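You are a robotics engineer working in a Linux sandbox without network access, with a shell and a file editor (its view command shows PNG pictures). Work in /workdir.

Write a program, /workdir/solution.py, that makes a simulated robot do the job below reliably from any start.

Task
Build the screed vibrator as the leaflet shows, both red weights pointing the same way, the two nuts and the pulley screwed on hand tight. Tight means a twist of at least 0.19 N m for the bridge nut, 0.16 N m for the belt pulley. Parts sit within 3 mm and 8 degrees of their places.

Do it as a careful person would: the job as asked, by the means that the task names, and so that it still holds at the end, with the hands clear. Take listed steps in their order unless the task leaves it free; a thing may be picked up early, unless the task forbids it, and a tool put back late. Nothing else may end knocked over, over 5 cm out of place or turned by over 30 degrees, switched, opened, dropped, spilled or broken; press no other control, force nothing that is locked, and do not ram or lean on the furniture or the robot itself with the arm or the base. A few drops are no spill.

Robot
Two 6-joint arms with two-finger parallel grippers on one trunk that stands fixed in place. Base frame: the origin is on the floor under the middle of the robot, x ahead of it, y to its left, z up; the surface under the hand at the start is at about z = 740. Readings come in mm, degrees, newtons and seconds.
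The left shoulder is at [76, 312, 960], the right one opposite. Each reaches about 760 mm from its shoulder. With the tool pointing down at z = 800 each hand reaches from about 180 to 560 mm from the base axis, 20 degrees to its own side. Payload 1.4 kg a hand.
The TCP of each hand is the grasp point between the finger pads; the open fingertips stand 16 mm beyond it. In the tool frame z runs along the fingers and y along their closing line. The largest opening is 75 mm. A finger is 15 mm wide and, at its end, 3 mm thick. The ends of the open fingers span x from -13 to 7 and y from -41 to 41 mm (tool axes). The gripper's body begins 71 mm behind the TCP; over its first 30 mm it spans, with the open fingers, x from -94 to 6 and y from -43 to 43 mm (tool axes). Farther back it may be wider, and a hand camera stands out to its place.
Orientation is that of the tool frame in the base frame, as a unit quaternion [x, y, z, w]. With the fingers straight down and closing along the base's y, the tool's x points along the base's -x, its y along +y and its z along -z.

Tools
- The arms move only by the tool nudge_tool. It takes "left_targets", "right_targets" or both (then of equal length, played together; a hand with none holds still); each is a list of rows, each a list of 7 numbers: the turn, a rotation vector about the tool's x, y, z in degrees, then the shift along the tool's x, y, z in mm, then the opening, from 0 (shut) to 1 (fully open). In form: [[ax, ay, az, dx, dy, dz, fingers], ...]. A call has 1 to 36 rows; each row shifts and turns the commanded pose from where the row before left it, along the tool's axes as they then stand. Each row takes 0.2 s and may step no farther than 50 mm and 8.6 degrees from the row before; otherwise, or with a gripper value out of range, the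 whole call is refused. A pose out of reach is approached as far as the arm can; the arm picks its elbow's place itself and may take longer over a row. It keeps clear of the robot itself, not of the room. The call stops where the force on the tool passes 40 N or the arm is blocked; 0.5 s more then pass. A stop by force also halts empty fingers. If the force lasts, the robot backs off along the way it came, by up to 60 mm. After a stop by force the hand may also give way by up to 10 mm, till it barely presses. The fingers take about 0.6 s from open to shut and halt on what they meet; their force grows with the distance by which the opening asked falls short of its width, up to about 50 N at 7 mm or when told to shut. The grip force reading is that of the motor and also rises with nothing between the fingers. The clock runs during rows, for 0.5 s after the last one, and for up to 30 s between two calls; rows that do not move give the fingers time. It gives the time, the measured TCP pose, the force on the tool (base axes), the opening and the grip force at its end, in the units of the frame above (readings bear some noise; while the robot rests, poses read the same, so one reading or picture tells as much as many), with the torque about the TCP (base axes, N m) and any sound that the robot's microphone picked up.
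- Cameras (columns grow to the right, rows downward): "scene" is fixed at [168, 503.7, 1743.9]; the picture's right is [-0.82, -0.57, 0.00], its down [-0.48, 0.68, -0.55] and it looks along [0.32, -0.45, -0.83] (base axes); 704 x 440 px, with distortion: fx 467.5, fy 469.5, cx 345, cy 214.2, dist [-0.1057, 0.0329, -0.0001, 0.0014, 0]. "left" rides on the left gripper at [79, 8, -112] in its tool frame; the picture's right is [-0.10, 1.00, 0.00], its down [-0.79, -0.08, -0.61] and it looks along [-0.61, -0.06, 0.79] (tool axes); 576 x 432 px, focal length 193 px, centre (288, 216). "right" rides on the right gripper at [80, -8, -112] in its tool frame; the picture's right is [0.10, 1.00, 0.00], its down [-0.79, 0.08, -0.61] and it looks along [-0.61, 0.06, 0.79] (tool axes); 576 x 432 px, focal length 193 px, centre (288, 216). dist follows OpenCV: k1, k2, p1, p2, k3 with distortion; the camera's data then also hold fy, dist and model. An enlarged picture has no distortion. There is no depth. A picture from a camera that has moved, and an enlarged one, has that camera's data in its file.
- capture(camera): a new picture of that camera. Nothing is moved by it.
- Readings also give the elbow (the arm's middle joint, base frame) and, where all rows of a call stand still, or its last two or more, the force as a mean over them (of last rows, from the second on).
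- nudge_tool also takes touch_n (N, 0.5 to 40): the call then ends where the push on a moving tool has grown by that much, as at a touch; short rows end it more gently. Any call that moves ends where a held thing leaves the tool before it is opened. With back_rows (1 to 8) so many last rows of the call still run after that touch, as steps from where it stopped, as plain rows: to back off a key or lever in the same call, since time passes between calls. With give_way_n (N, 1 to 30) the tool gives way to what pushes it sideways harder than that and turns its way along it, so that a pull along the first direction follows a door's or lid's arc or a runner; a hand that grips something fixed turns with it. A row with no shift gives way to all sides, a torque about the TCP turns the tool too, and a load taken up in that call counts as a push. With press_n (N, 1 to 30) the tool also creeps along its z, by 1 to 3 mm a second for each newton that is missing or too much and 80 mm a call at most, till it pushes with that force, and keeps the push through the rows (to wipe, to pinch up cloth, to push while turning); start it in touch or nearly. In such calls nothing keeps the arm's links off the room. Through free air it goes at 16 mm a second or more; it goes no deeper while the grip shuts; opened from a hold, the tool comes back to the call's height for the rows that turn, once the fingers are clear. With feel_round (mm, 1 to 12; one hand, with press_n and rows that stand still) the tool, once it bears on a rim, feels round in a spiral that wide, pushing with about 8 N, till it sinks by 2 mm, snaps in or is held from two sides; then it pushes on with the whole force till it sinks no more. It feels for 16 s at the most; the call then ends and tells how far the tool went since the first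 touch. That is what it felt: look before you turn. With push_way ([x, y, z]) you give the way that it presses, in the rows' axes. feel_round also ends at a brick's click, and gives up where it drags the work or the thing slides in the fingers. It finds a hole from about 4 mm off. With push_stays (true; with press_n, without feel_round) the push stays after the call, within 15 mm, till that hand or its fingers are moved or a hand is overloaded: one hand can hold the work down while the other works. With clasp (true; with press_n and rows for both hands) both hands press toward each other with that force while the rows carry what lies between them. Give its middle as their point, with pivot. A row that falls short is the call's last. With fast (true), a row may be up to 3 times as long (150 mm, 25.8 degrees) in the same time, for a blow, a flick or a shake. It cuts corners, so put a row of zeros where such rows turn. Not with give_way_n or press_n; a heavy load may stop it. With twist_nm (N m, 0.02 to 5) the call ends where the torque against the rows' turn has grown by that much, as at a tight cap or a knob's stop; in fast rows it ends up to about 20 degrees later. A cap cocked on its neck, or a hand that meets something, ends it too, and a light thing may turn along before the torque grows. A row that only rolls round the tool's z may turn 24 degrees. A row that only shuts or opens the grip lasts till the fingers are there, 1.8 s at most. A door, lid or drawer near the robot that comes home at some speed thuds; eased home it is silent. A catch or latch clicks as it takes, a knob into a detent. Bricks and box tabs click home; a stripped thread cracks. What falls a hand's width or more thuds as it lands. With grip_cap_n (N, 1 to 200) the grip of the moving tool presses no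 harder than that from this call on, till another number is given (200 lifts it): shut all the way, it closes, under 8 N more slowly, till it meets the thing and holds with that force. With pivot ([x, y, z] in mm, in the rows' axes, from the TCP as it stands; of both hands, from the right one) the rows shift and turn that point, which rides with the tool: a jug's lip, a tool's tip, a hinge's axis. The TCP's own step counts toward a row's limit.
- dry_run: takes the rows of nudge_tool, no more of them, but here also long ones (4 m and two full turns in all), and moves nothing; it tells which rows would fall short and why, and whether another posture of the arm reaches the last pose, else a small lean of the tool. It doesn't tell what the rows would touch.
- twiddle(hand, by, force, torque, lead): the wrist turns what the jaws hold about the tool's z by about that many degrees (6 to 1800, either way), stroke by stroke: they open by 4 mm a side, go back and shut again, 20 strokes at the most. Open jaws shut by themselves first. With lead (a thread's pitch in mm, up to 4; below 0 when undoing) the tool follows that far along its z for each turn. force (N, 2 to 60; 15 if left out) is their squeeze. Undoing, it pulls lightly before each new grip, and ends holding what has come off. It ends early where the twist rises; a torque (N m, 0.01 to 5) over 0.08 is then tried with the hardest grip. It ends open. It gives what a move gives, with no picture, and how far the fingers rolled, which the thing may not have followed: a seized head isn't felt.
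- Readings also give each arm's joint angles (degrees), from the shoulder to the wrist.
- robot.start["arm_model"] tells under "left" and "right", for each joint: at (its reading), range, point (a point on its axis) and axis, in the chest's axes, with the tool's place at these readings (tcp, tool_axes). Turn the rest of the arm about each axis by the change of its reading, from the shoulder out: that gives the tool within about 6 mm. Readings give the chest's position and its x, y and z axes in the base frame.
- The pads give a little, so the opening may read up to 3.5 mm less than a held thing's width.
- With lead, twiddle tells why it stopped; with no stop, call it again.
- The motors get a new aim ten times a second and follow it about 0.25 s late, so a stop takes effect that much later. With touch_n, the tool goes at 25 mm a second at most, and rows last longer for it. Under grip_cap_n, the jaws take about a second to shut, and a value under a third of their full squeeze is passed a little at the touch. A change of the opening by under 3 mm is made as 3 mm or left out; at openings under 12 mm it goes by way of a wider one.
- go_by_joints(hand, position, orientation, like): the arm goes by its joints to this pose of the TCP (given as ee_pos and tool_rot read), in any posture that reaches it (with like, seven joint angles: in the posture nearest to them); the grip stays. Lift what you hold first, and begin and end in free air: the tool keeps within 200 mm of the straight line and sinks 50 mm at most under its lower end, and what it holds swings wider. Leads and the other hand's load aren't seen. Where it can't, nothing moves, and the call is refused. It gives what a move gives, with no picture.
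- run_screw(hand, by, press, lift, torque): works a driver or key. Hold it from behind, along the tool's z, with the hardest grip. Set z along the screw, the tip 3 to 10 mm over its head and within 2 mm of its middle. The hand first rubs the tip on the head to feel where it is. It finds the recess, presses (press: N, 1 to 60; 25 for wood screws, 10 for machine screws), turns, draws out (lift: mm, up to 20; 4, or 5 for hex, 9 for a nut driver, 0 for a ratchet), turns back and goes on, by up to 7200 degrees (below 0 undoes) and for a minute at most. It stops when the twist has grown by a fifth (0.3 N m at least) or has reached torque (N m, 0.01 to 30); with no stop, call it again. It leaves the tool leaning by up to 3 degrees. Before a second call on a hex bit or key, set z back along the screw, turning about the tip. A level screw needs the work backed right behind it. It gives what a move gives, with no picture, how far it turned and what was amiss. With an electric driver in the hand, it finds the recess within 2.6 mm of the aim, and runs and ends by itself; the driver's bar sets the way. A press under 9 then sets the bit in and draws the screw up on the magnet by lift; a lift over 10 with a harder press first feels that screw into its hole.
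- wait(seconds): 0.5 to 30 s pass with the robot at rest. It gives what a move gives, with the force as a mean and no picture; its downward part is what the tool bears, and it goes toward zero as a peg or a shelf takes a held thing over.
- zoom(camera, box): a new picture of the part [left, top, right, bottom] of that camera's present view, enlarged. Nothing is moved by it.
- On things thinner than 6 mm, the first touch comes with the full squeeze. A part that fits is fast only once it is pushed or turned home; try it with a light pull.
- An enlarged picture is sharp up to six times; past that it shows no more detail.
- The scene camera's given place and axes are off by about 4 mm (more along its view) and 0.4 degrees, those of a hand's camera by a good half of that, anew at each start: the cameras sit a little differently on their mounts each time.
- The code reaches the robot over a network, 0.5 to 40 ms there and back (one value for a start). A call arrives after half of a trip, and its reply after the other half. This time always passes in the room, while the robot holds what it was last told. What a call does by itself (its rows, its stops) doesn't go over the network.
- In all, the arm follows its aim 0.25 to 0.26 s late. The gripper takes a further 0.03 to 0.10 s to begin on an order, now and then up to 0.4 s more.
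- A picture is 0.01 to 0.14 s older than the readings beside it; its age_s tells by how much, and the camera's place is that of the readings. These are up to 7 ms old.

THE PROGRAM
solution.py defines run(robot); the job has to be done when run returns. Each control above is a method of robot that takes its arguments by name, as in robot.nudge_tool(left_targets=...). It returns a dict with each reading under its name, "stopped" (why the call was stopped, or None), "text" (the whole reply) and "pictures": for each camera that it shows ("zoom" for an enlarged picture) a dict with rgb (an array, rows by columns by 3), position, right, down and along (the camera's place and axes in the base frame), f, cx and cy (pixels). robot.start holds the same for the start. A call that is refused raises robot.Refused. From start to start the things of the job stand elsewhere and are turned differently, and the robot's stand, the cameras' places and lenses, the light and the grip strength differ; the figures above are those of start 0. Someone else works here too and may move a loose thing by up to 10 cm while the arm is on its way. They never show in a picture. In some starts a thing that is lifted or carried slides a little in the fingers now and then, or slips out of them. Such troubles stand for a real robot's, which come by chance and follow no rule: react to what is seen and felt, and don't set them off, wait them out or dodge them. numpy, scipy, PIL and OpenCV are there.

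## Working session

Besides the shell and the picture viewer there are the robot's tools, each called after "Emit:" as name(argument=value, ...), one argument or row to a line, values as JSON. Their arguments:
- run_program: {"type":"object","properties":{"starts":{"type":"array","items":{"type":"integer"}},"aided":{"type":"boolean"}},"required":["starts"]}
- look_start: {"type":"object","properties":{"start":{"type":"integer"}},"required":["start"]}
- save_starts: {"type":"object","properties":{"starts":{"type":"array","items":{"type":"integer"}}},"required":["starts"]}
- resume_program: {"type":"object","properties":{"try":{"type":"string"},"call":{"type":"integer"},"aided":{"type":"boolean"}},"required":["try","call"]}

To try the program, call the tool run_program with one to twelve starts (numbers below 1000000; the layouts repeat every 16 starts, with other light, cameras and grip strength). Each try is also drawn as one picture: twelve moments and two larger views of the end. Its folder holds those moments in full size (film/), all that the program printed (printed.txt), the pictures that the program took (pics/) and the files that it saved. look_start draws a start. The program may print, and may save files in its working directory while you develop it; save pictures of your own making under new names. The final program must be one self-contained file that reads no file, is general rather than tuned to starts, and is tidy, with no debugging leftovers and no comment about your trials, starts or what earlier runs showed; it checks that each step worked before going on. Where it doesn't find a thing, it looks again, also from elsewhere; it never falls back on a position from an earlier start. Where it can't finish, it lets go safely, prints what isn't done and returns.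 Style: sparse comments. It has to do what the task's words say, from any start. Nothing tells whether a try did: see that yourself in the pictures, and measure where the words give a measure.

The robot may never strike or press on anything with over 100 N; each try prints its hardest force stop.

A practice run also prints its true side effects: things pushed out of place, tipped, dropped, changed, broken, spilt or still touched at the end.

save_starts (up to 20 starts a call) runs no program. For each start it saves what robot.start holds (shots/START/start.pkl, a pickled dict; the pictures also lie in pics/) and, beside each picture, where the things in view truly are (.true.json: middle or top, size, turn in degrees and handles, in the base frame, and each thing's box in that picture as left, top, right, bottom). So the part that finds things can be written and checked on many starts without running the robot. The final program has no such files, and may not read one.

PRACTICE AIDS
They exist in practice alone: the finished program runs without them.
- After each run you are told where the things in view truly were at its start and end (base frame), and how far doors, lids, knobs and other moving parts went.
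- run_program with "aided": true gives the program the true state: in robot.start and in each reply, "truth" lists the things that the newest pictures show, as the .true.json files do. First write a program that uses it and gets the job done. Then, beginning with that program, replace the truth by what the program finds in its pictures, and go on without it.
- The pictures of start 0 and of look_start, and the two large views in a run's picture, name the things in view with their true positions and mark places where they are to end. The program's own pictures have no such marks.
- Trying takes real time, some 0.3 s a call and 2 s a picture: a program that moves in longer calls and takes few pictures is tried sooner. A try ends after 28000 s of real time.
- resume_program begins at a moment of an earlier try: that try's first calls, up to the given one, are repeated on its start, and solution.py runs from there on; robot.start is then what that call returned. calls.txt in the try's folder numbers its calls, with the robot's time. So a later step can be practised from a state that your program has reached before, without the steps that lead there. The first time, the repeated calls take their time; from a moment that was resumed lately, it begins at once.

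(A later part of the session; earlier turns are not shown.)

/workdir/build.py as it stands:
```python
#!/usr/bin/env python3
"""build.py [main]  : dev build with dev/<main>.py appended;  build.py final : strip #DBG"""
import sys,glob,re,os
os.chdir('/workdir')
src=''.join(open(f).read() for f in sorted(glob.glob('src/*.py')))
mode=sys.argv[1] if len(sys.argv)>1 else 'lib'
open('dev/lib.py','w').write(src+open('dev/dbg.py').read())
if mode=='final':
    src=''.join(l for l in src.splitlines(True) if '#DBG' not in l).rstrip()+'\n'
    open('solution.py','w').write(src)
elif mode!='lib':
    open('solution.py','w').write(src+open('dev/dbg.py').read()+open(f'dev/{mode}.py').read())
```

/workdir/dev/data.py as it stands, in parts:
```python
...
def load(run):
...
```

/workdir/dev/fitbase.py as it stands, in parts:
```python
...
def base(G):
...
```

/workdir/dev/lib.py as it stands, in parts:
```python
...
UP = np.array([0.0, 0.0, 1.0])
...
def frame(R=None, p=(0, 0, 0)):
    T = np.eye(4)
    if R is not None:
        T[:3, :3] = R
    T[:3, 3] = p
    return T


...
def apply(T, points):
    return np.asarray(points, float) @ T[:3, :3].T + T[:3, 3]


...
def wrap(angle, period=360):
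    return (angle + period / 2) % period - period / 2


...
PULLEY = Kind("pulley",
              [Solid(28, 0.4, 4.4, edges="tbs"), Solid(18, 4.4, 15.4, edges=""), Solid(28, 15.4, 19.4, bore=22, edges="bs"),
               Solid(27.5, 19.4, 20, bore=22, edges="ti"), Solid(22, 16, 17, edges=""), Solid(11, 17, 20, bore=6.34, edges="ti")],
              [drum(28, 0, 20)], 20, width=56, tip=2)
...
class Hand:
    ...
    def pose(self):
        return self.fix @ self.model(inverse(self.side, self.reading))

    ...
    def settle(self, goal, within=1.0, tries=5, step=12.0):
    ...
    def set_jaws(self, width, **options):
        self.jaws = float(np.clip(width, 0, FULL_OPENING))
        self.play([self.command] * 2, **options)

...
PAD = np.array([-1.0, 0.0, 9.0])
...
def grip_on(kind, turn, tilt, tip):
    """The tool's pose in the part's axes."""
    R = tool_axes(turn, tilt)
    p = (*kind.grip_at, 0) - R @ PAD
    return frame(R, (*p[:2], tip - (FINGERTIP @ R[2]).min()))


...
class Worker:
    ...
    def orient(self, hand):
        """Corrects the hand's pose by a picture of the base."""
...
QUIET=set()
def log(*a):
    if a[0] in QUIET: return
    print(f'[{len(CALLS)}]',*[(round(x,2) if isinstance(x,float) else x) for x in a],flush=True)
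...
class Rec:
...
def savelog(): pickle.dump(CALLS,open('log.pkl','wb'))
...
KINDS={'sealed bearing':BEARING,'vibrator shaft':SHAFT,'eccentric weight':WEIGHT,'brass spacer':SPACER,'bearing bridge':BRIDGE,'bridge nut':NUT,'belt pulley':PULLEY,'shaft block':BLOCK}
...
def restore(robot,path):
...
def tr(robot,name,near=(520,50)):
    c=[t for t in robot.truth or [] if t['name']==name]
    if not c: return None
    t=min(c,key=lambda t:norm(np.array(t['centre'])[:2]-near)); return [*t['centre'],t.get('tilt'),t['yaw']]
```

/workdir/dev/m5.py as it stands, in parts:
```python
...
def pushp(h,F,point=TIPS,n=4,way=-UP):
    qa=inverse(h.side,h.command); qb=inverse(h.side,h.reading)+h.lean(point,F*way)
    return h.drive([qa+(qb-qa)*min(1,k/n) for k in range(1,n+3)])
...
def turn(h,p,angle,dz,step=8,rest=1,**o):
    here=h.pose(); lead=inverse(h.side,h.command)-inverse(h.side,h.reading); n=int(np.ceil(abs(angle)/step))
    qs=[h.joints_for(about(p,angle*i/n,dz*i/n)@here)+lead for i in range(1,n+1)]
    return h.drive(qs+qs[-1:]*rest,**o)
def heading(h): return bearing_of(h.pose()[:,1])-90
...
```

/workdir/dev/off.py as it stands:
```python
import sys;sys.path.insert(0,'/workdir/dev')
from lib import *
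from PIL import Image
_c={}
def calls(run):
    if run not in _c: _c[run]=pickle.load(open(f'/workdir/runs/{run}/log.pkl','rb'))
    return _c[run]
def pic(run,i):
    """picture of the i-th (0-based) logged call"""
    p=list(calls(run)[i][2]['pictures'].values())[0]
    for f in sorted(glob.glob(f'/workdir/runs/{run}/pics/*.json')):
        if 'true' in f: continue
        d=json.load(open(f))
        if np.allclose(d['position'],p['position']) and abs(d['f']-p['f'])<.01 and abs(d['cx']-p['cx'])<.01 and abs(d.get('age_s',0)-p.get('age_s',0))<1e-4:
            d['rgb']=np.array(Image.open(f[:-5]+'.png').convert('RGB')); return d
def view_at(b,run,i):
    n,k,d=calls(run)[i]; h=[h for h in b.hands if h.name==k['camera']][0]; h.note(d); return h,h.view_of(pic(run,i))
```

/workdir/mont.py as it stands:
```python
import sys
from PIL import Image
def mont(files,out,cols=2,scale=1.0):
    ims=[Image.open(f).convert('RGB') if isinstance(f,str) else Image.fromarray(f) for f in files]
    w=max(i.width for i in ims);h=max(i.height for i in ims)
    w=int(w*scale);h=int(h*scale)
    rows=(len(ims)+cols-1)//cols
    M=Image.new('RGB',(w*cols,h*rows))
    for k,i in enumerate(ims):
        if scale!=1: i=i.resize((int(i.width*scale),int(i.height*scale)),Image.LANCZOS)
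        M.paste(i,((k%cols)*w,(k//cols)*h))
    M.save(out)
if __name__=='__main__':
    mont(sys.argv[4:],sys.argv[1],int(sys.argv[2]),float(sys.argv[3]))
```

Emit:
resume_program(
  try="040_start0",
  call=760,
  aided=true,
)

```text
start 0: the program crashed; ended at 969 s after 22 calls; force stops 0; side effects: wj pulley is still touched; picture: runs/041_start0/film.png
truly, at the start (base frame, mm): sealed bearing middle [527.0, 433.0, 746.0], turned -153.0 degrees; vibrator shaft middle [502.0, 280.0, 791.0], turned -90.0 degrees; eccentric weight middle [395.0, 4.0, 749.0], turned -145.0 degrees; brass spacer middle [337.0, 166.0, 746.0], turned -17.0 degrees; eccentric weight middle [433.0, -167.0, 749.0], turned 69.0 degrees; sealed bearing middle [712.0, 381.0, 746.0], turned 69.0 degrees; bearing bridge middle [572.0, -321.0, 747.0], turned 118.0 degrees; bridge nut middle [421.0, 115.0, 746.0], turned 77.0 degrees; bridge nut middle [514.0, 329.0, 746.0], turned 152.0 degrees; belt pulley middle [401.0, -424.0, 750.0], turned -50.0 degrees
truly, at the end (base frame, mm): sealed bearing middle [520.0, 49.0, 765.0], turned 168.0 degrees; vibrator shaft middle [520.0, 49.0, 810.0], turned 172.0 degrees; eccentric weight middle [522.0, 66.0, 786.0], turned 172.0 degrees; brass spacer middle [520.0, 50.0, 802.0], turned -96.0 degrees; eccentric weight middle [522.0, 66.0, 817.0], turned 172.0 degrees; sealed bearing middle [520.0, 49.0, 834.0], turned -50.0 degrees; bearing bridge middle [520.0, 50.0, 838.0], turned -91.0 degrees; bridge nut middle [421.0, 115.0, 746.0], turned 77.0 degrees; bridge nut middle [520.0, 122.0, 851.0], turned 174.0 degrees; belt pulley middle [520.0, 49.0, 860.0], turned -82.0 degrees; shaft block middle [600.0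, 250.0, 755.0], turned -90.0 degrees; leaflet middle [847.0, 6.0, 873.0], turned -92.0 degrees
[520.0, 49.0, 860.0, 0, -24.0] [520.0, 49.0, 810.0, 0, -149.0]
0 -5.7 [ 1.4 -1.8  0. ] [-0.05 -0.11  0.05] [-33.56  27.33 -10.85] [-6.51 -9.94 -3.77]
0 -7.0 [ 2.3 -2.4  1.2] [ 0.05 -0.07  0.05] [-19.39  15.83  -6.17] [-3.77 -5.83 -2.16]
0 -6.9 [ 2.6 -1.9  0.7] [-0.02  0.1   0.05] [-10.53   9.07  -3.32] [-2.15 -3.22 -1.27]
[520.0, 49.0, 860.0, 0, -43.0] [520.0, 49.0, 810.0, 0, -168.0]
15 -5.8 [-0.8 -1.7 13.9] [ 0.3  -0.04  0.16] [ -6.33   5.83 -16.54] [-1.41 -2.07 -0.89]
15 -6.9 [-0.2 -0.2 14.5] [ 0.24 -0.3   0.17] [-11.54   9.43 -18.09] [-2.39 -3.61 -1.17]
15 -7.0 [-0.3 -1.  14.9] [ 0.12 -0.04  0.17] [ -4.01   4.64 -16.  ] [-1.28 -1.46 -0.77]
[520.0, 49.0, 860.0, 0, -62.0] [520.0, 49.0, 810.0, 0, 180.0]
30 -4.9 [ 1.6 -1.7 27.4] [ 0.04 -0.46  0.25] [-13.73  11.07 -31.41] [-2.72 -3.88 -1.07]
30 -7.1 [ 0.6  0.2 27.1] [ 0.17 -0.38  0.31] [ -5.16   5.54 -29.37] [-1.47 -1.56 -0.76]
30 -7.8 [ 0.2 -0.6 26.6] [ 0.23 -0.4   0.24] [  2.51   0.18 -27.17] [-0.24  0.6  -0.53]
Traceback (most recent call last):
  File "solution.py", line 1345, in run
    w.orient(h); print(tr(robot,'belt pulley'),tr(robot,'vibrator shaft'))
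    ~~~~~~~~^^^
  File "solution.py", line 1169, in orient
    raise Trouble("the base plate is not recognised")
<run_path>.Trouble: the base plate is not recognised
```

```bash
cd /workdir; cat dev/x.py > dev/m5.py; cat >> dev/m5.py <<'E'
def run(robot):
    robot=Rec(robot); QUIET.update(['cal','base','yellow','fingers','orient','grip error','sight','aim','held'])
    def rel():
        robot.capture(camera='scene'); a=tr(robot,'belt pulley'); s=tr(robot,'vibrator shaft') or tr(robot,'eccentric weight'); print('  rel',wrap(a[4]-s[4]),a,s)
    try:
        b=restore(robot,'/workdir/runs/040_start0/s23.pkl'); w=Worker(b); B=b.base.pose
        h=b.hands[0]; p=apply(B,(0,0,110)); rel()
        h.set_jaws(75); turn(h,p,120,3); goal=frame(None,apply(B,(0,0,110)))@grip_on(PULLEY,30,29,2); w.orient(h); h.settle(goal,1.2,2); h.set_jaws(0)
        for F,S in ((0,0),(3,8),(3,15),(15,15),(20,22)):
            side=h.pose()[:3,1]; f=-F*UP+S*side
            pushp(h,1,PAD,way=f)
            for k in range(3):
                y0=heading(h); r=turn(h,p,-7,0,rest=3)
                tq=h.torque+np.cross(h.pose()[:3,3]-p,h.force)/1000
                print(F,S,round(heading(h)-y0,1),h.force,h.torque[2],round(tq[2],2),round(h.opening,1))
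            rel()
        pushp(h,0,PAD)
    finally: savelog()
E
python3 build.py m5
```

```text
(no output)
```

Emit:
resume_program(
  try="040_start0",
  call=760,
  aided=true,
)

```text
start 0: the program ran to its end; ended at 982 s after 33 calls; force stops 0; side effects: wj pulley is still touched; picture: runs/042_start0/film.png
truly, at the start (base frame, mm): sealed bearing middle [527.0, 433.0, 746.0], turned -153.0 degrees; vibrator shaft middle [502.0, 280.0, 791.0], turned -90.0 degrees; eccentric weight middle [395.0, 4.0, 749.0], turned -145.0 degrees; brass spacer middle [337.0, 166.0, 746.0], turned -17.0 degrees; eccentric weight middle [433.0, -167.0, 749.0], turned 69.0 degrees; sealed bearing middle [712.0, 381.0, 746.0], turned 69.0 degrees; bearing bridge middle [572.0, -321.0, 747.0], turned 118.0 degrees; bridge nut middle [421.0, 115.0, 746.0], turned 77.0 degrees; bridge nut middle [514.0, 329.0, 746.0], turned 152.0 degrees; belt pulley middle [401.0, -424.0, 750.0], turned -50.0 degrees
truly, at the end (base frame, mm): sealed bearing middle [520.0, 49.0, 765.0], turned 168.0 degrees; vibrator shaft middle [521.0, 50.0, 810.0], turned 141.0 degrees; eccentric weight middle [531.0, 63.0, 786.0], turned 141.0 degrees; brass spacer middle [521.0, 51.0, 803.0], turned -127.0 degrees; eccentric weight middle [532.0, 64.0, 817.0], turned 141.0 degrees; bearing bridge middle [521.0, 50.0, 838.0], turned -90.0 degrees; bridge nut middle [421.0, 115.0, 746.0], turned 77.0 degrees; bridge nut middle [520.0, 122.0, 851.0], turned 174.0 degrees; belt pulley middle [522.0, 51.0, 860.0], turned -115.0 degrees; shaft block middle [600.0, 250.0, 755.0], turned -90.0 degrees; leaflet middle [847.0, 6.0, 873.0], turned -92.0 degrees
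  rel 125.0 [520.0, 49.0, 860.0, 0, -24.0] [511.0, 64.0, 786.0, 3, -149.0]
0 0 -6.3 [-1.5  0.8 -0.4] 0.08 0.08 55.3
0 0 -6.7 [ 1.6 -3.1  1.1] 0.12 0.13 55.3
0 0 -6.8 [ 2.1 -2.8  0.6] 0.08 0.09 55.3
  rel 124.0 [520.0, 50.0, 860.0, 0, -42.0] [520.0, 50.0, 810.0, 0, -166.0]
3 8 -5.8 [-1.3 -4.5  2.1] 0.09 0.12 55.3
3 8 -6.6 [ 2.1 -7.4  2.9] 0.1 0.13 55.3
3 8 -7.2 [ 2.1 -7.9  3.7] 0.09 0.12 55.3
  rel 121.0 [520.0, 50.0, 860.0, 0, -61.0] [520.0, 50.0, 810.0, 0, 178.0]
3 15 -5.5 [ -0.9 -14.3   2.3] 0.13 0.19 55.3
3 15 -7.0 [ -1.1 -15.4   2.6] 0.13 0.2 55.3
3 15 -6.8 [ -1.4 -13.4   3.5] 0.13 0.19 55.3
  rel 114.0 [520.0, 51.0, 860.0, 1, -79.0] [520.0, 50.0, 810.0, 1, 167.0]
15 15 -5.1 [ -6.2 -14.   13.7] 0.14 0.27 55.3
15 15 -6.8 [ -7.7 -13.1  13.6] 0.19 0.34 55.3
15 15 -7.3 [ -9.1 -13.8  13.6] 0.17 0.33 55.3
  rel 104.0 [521.0, 51.0, 860.0, 1, -97.0] [520.0, 50.0, 810.0, 1, 159.0]
20 22 -4.7 [-15.8 -15.3  19.5] 0.14 0.36 55.3
20 22 -6.6 [-16.1 -16.   18.1] 0.21 0.43 55.3
20 22 -7.6 [-14.5 -16.4  18.6] 0.25 0.43 55.3
  rel 104.0 [522.0, 51.0, 860.0, 2, -115.0] [521.0, 50.0, 810.0, 2, 141.0]
```

```bash
cd /workdir
ls shots/0 shots/0/pics; python3 - <<'E'
import json,glob,pickle,numpy as np
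for s in range(16):
    d=pickle.load(open(f'/workdir/shots/{s}/start.pkl','rb')); p=d['pictures']['scene']
    t=json.load(open(glob.glob(f'/workdir/shots/{s}/pics/*scene.true.json')[0]))
    t=t['things'] if isinstance(t,dict) else t
    print(s,np.round(p['position']),np.round(p['along'],2),round(p['f']),len([x for x in t if x['name'] not in('leaflet','shaft block')]))
E
python3 mont.py v/a.png 4 0.55 $(for s in 0 1 2 3 4 5 6 7 8 9 10 11 12 13 14 15; do ls shots/$s/pics/*scene.png; done)
```

```text
shots/0:
pics
start.pkl

shots/0/pics:
000_left.json
000_left.png
000_left.true.json
000_right.json
000_right.png
000_right.true.json
000_scene.json
000_scene.png
000_scene.true.json
0 [ 168.  504. 1744.] [ 0.32 -0.45 -0.83] 468 10
1 [-164.  808. 2334.] [ 0.35 -0.49 -0.8 ] 544 10
2 [ -62.  788. 1491.] [ 0.43 -0.56 -0.71] 419 10
3 [ 185.  436. 1741.] [ 0.25 -0.48 -0.84] 544 10
4 [ 281.  703. 1582.] [ 0.17 -0.65 -0.74] 434 10
5 [ 482. -424. 1708.] [-0.12  0.64 -0.76] 544 10
6 [ 172.  463. 1726.] [ 0.27 -0.53 -0.81] 481 10
7 [ 335.  640. 1725.] [ 0.11 -0.52 -0.85] 386 10
8 [ 318.  733. 1576.] [ 0.11 -0.65 -0.75] 460 10
9 [ 370. -772. 1619.] [ 0.06  0.57 -0.82] 436 10
10 [ 467.  551. 1529.] [-0.09 -0.76 -0.65] 464 10
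11 [ 215.  626. 1732.] [ 0.3  -0.47 -0.83] 400 10
12 [ 163. -524. 1649.] [ 0.34  0.52 -0.78] 478 10
13 [  52. -598. 1571.] [ 0.39  0.57 -0.72] 516 10
14 [-875. 1388. 2144.] [ 0.58 -0.59 -0.56] 544 10
15 [ 962. -391. 1452.] [-0.54  0.62 -0.57] 485 10
```

View /workdir/v/a.png

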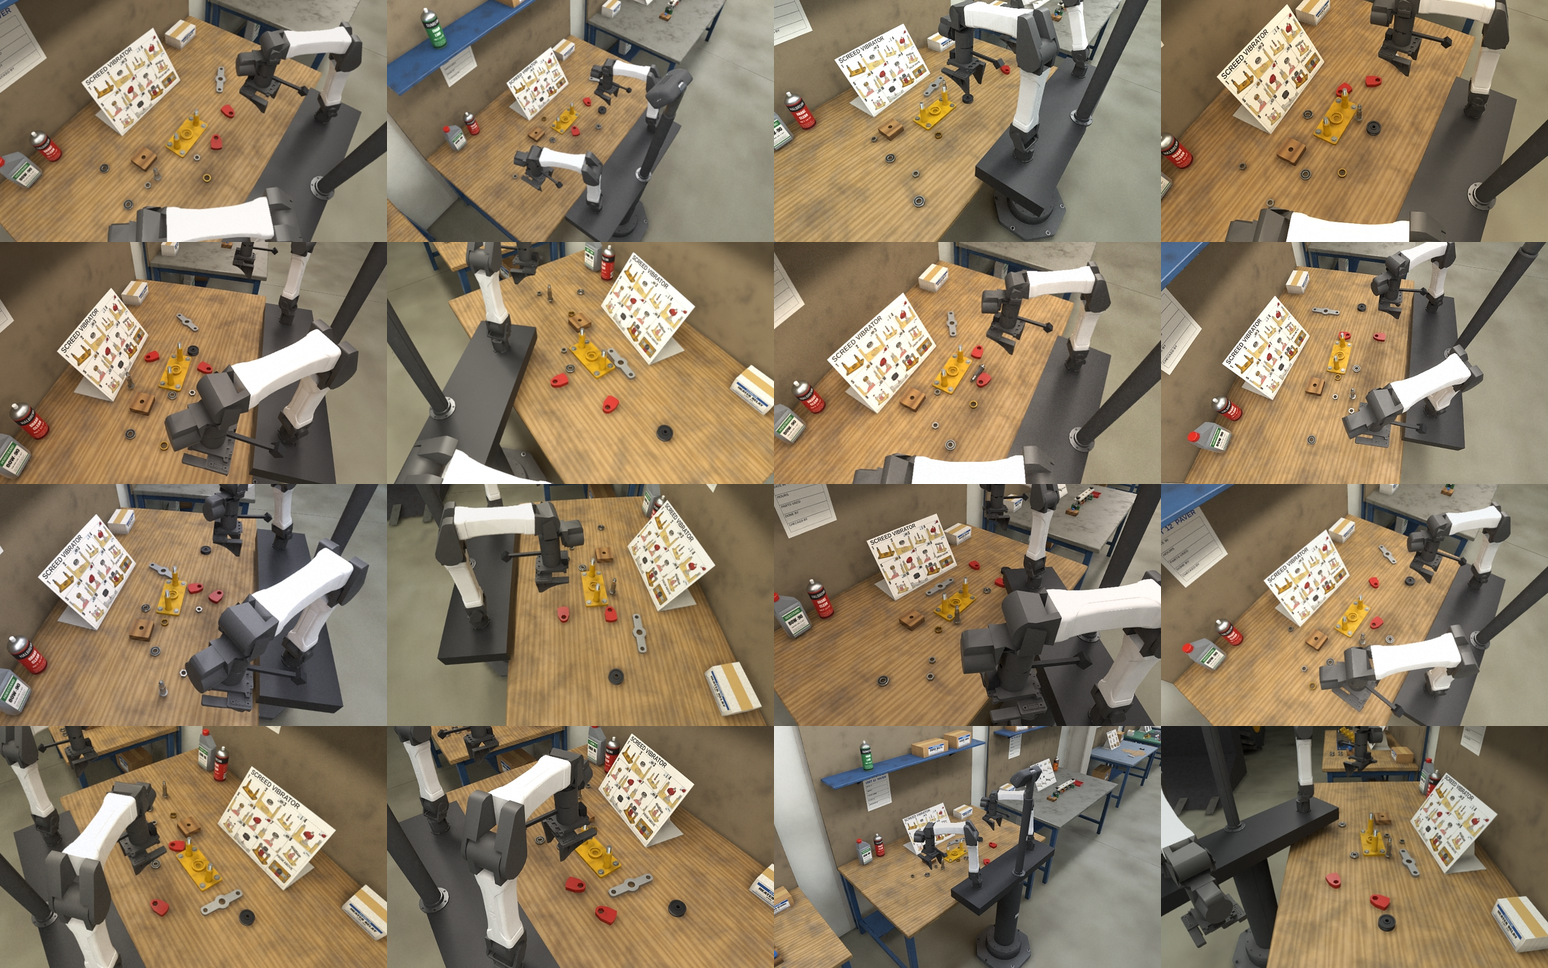

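```bash
cd /workdir; python3 - <<'E'
import pickle,sys,numpy as np
sys.path.insert(0,'.')
from mont import mont
B,S=pickle.load(open('runs/008_start5/survey.pkl','rb'))
print(B,[(s[0],s[1],s[2],s[3].shape,s[4]) for s in S])
mont([s[3] for s in S],'v/a.png',4,0.68)
import json,glob
P=[]
for s in range(16):
    t=json.load(open(glob.glob(f'/workdir/shots/{s}/pics/*scene.true.json')[0])); t=t['things'] if isinstance(t,dict) else t
    blk=[x for x in t if x['name']=='shaft block']; lf=[x for x in t if x['name']=='leaflet']
    if not blk: print(s,'no block'); continue
    a=np.radians(blk[0]['yaw']+90); R=np.array([[np.cos(a),-np.sin(a)],[np.sin(a),np.cos(a)]]); b=np.array(blk[0]['centre'][:2])-R@(80,200)
    q=np.array([R.T@(np.array(x['centre'][:2])-b) for x in t if x['name'] not in('leaflet','shaft block')])
    print(s,b.round(),q.min(0).round(),q.max(0).round(),[( (R.T@(np.array(x['centre'][:2])-b)).round(),x['size'],round(x['yaw']-blk[0]['yaw'])) for x in lf])
E
```

```text
[[ 6.91370727e-01 -7.22500185e-01  0.00000000e+00  4.05494006e+02]
 [ 7.22500185e-01  6.91370727e-01  0.00000000e+00  4.07999025e+02]
 [ 0.00000000e+00  0.00000000e+00  1.00000000e+00  7.38024604e+02]
 [ 0.00000000e+00  0.00000000e+00  0.00000000e+00  1.00000000e+00]] [('left', -35, 300, (432, 576, 3), 348.2), ('left', -35, 480, (432, 576, 3), 348.2), ('left', 5, 480, (432, 576, 3), 348.2), ('left', 5, 300, (432, 576, 3), 348.2), ('left', 45, 300, (432, 576, 3), 348.2), ('left', 45, 480, (432, 576, 3), 348.2), ('left', 80, 480, (432, 576, 3), 348.2), ('left', 80, 300, (432, 576, 3), 348.2), ('right', -35, 300, (432, 576, 3), 348.2), ('right', -35, 480, (432, 576, 3), 348.2), ('right', 5, 480, (432, 576, 3), 348.2), ('right', 5, 300, (432, 576, 3), 348.2), ('right', 45, 300, (432, 576, 3), 348.2),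 ('right', 45, 480, (432, 576, 3), 348.2), ('right', 80, 480, (432, 576, 3), 348.2), ('right', 80, 300, (432, 576, 3), 348.2)]
0 no block
1 no block
2 [520. 250.] [-249. -511.] [143. 356.] []
3 no block
4 no block
5 [403. 403.] [-180. -429.] [226. 508.] []
6 no block
7 no block
8 no block
9 no block
10 no block
11 no block
12 no block
13 no block
14 no block
15 [368. 438.] [-178. -463.] [142. 306.] []
```

View /workdir/v/a.png

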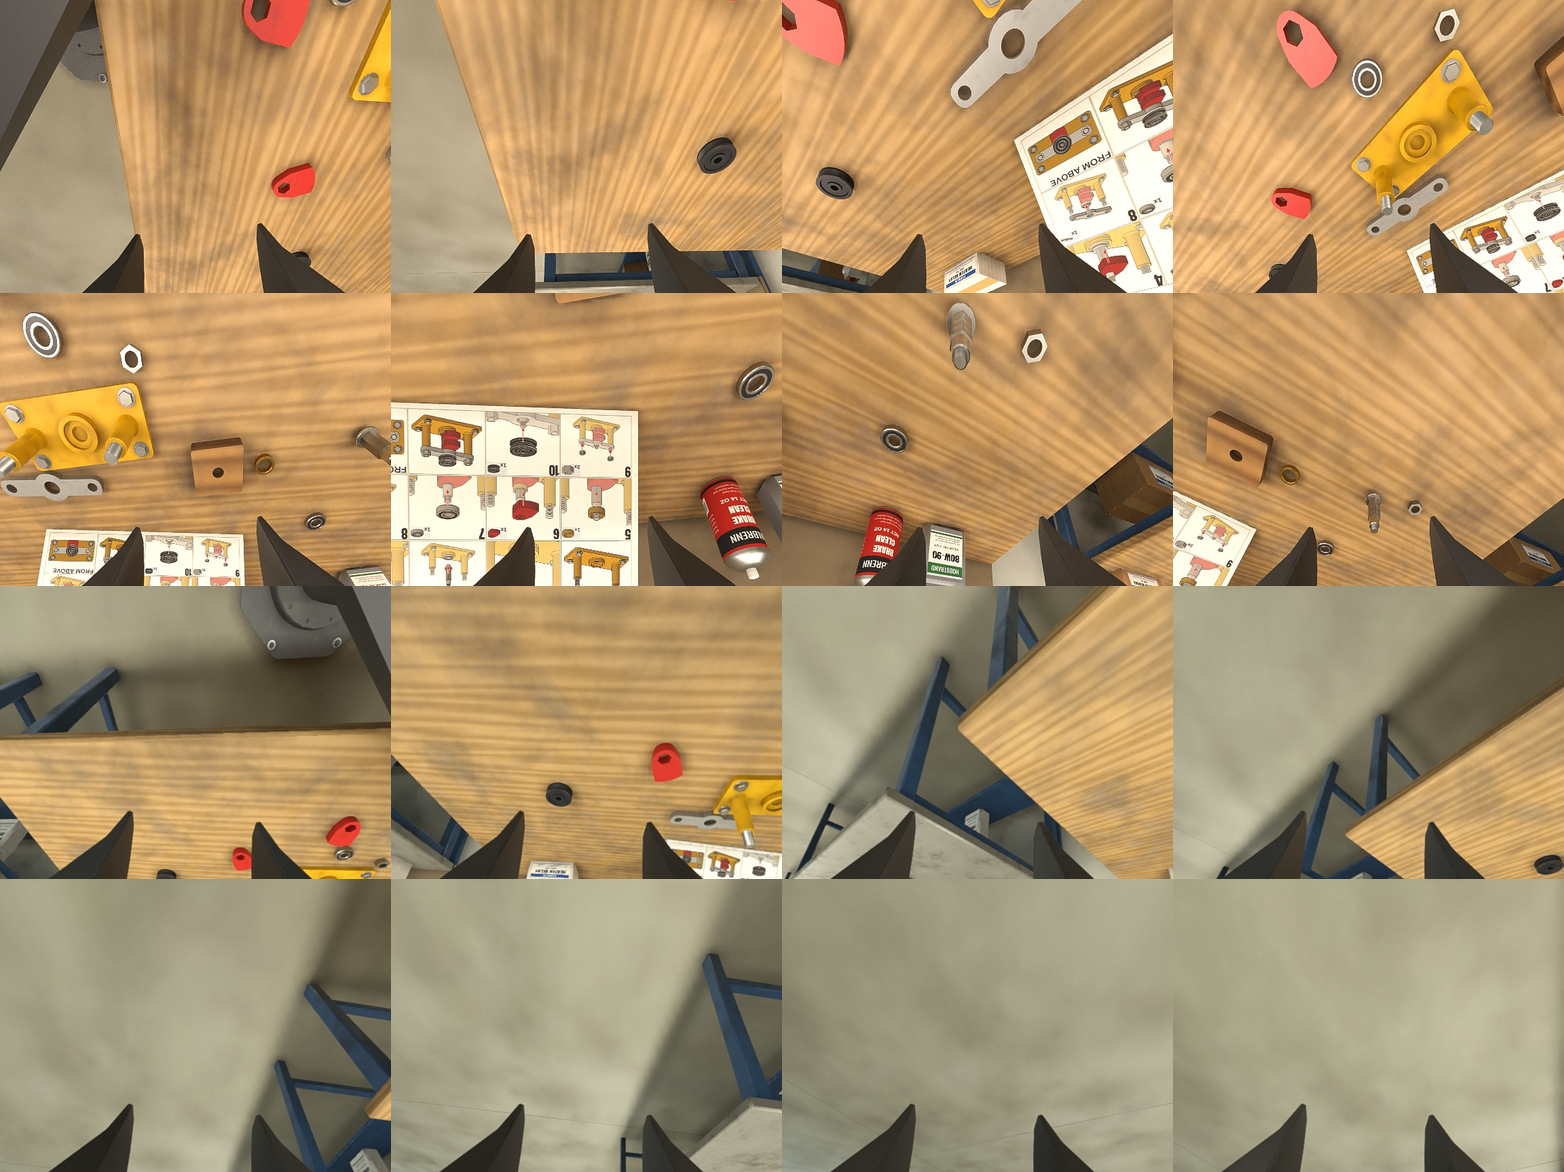

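```bash
cd /workdir; cat > dev/t6.py <<'E'
from off import *
sys.path.insert(0,'/workdir'); from mont import mont
def wood_mask(rgb):
    c=np.log(cv2.GaussianBlur(rgb,(0,0),1.0).astype(np.float32)+6)
    red,blue,light=c[...,0]-c[...,1],c[...,2]-c[...,1],c[...,1]
    likely=(red>.1)&(red<.55)&(blue<-.25)&(blue>-.95)&(light>4.2)
    if likely.mean()<.04: return np.zeros(likely.shape,bool),None
    m=[np.median(v[likely]) for v in (red,blue,light)]
    red,blue,light=red-m[0],blue-m[1],light-m[2]
    return (abs(red)<.075)&(abs(blue)<.2)&(light>-.55)&(light<.45),m
ims=[]
for s in (0,5,6,10,13,15):
    B,S=pickle.load(open(f'/workdir/runs/008_start{s}/survey.pkl','rb'))
    pick=sorted(S,key=lambda v:-len([t for t in v[8] if t['name'] in KINDS]))[:2] 
    for v in pick:
        w,m=wood_mask(v[3]); print(s,v[0],np.round(m,2))
        im=v[3].copy(); im[~w]=(im[~w]*.5+np.array((0,60,127))).astype(np.uint8); ims.append(im)
mont(ims,'/workdir/v/a.png',4,.7)
E
cd dev; python3 t6.py
```

```text
0 left [ 0.16 -0.33  5.02]
0 left [ 0.17 -0.34  5.06]
5 left [ 0.26 -0.43  5.09]
5 left [ 0.26 -0.41  5.1 ]
6 left [ 0.23 -0.4   4.86]
6 left [ 0.23 -0.4   4.96]
10 left [ 0.22 -0.4   4.68]
10 right [ 0.21 -0.35  4.74]
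13 left [ 0.23 -0.37  4.9 ]
13 left [ 0.23 -0.37  4.9 ]
15 left [ 0.19 -0.34  5.12]
15 left [ 0.2  -0.36  5.01]
```

View /workdir/v/a.png

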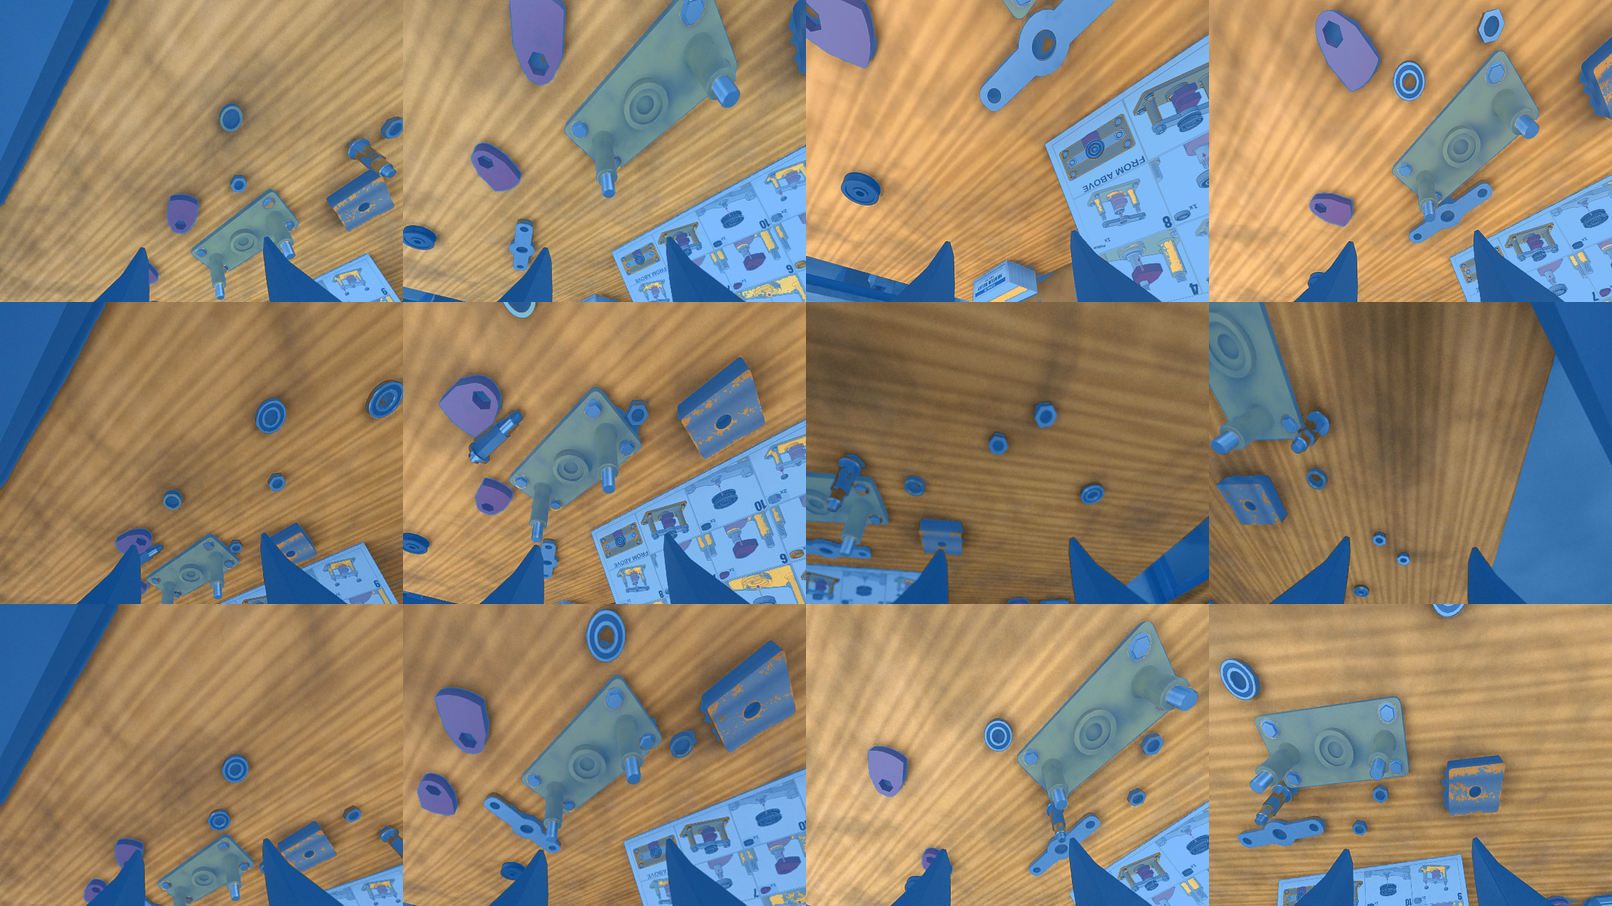

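```bash
cd /workdir; python3 - <<'E'
import json,glob,pickle,numpy as np
for s in range(16):
    T={}
    for f in glob.glob(f'/workdir/shots/{s}/pics/*.true.json'):
        t=json.load(open(f)); t=t['things'] if isinstance(t,dict) else t
        for x in t: T[(x['name'],tuple(x['centre']))]=x
    print(s,len(T),[(x['centre'],x['yaw'],x.get('tilt'),x['size']) for x in T.values() if x['name']=='vibrator shaft'],[(x['name'],x['centre']) for x in T.values() if x['name'] in('shaft block','leaflet')], [x['name'] for x in T.values() if x.get('tilt')])
B,S=pickle.load(open('runs/008_start6/survey.pkl','rb'))
print({t['name']:t for v in S for t in v[8] if t['name'] in ('leaflet','shaft block','vibrator shaft')})
print({t['name'] for v in S for t in v[8]})
E
```

```text
0 10 [([502.0, 280.0, 791.0], -90.0, 0, [30.0, 30.0, 102.0])] [] []
1 10 [([500.0, 295.0, 791.0], -40.0, 0, [30.0, 30.0, 102.0])] [] []
2 11 [([565.0, 128.0, 791.0], 2.0, 0, [30.0, 30.0, 102.0])] [('shaft block', [600.0, 450.0, 755.0])] []
3 10 [([444.0, -145.0, 791.0], 0.0, 0, [30.0, 30.0, 102.0])] [] []
4 10 [([681.0, 179.0, 791.0], 63.0, 0, [30.0, 30.0, 102.0])] [] []
5 11 [([141.0, 747.0, 791.0], -59.0, 0, [30.0, 30.0, 102.0])] [('shaft block', [318.0, 601.0, 755.0])] []
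6 10 [([420.0, -145.0, 752.0], 179.0, 95, [30.0, 30.0, 102.0])] [] ['vibrator shaft']
7 10 [([407.0, 263.0, 791.0], -14.0, 0, [30.0, 30.0, 102.0])] [] []
8 10 [([459.0, 431.0, 791.0], 7.0, 0, [30.0, 30.0, 102.0])] [] []
9 10 [([600.0, -133.0, 791.0], -96.0, 0, [30.0, 30.0, 102.0])] [] []
10 10 [([406.0, -220.0, 791.0], -44.0, 0, [30.0, 30.0, 102.0])] [] []
11 10 [([410.0, 239.0, 791.0], -103.0, 0, [30.0, 30.0, 102.0])] [] []
12 10 [([614.0, 397.0, 791.0], -159.0, 0, [30.0, 30.0, 102.0])] [] []
13 10 [([672.0, 280.0, 791.0], 6.0, 0, [30.0, 30.0, 102.0])] [] []
14 10 [([456.0, 237.0, 791.0], -6.0, 0, [30.0, 30.0, 102.0])] [] []
15 11 [([486.0, 400.0, 791.0], -115.0, 0, [30.0, 30.0, 102.0])] [('shaft block', [283.0, 636.0, 755.0])] []
{'vibrator shaft': {'name': 'vibrator shaft', 'centre': [420.0, -145.0, 752.0], 'size': [30.0, 30.0, 102.0], 'yaw': 179.0, 'tilt': 95, 'foot_top_z': [726.0, 778.0]}, 'shaft block': {'name': 'shaft block', 'centre': [600.0, 100.0, 755.0], 'size': [80.0, 80.0, 30.0], 'yaw': -90.0, 'tilt': 0, 'foot_top_z': [740.0, 770.0]}, 'leaflet': {'name': 'leaflet', 'centre': [777.0, 4.0, 873.0], 'size': [420.0, 193.0, 265.0], 'yaw': -94.0, 'tilt': 0, 'foot_top_z': [740.0, 1005.0]}}
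{'bridge nut', 'bearing bridge', 'vibrator shaft', 'belt pulley', 'eccentric weight', 'shaft block', 'sealed bearing', 'leaflet', 'brake cleaner can', 'brass spacer'}
```

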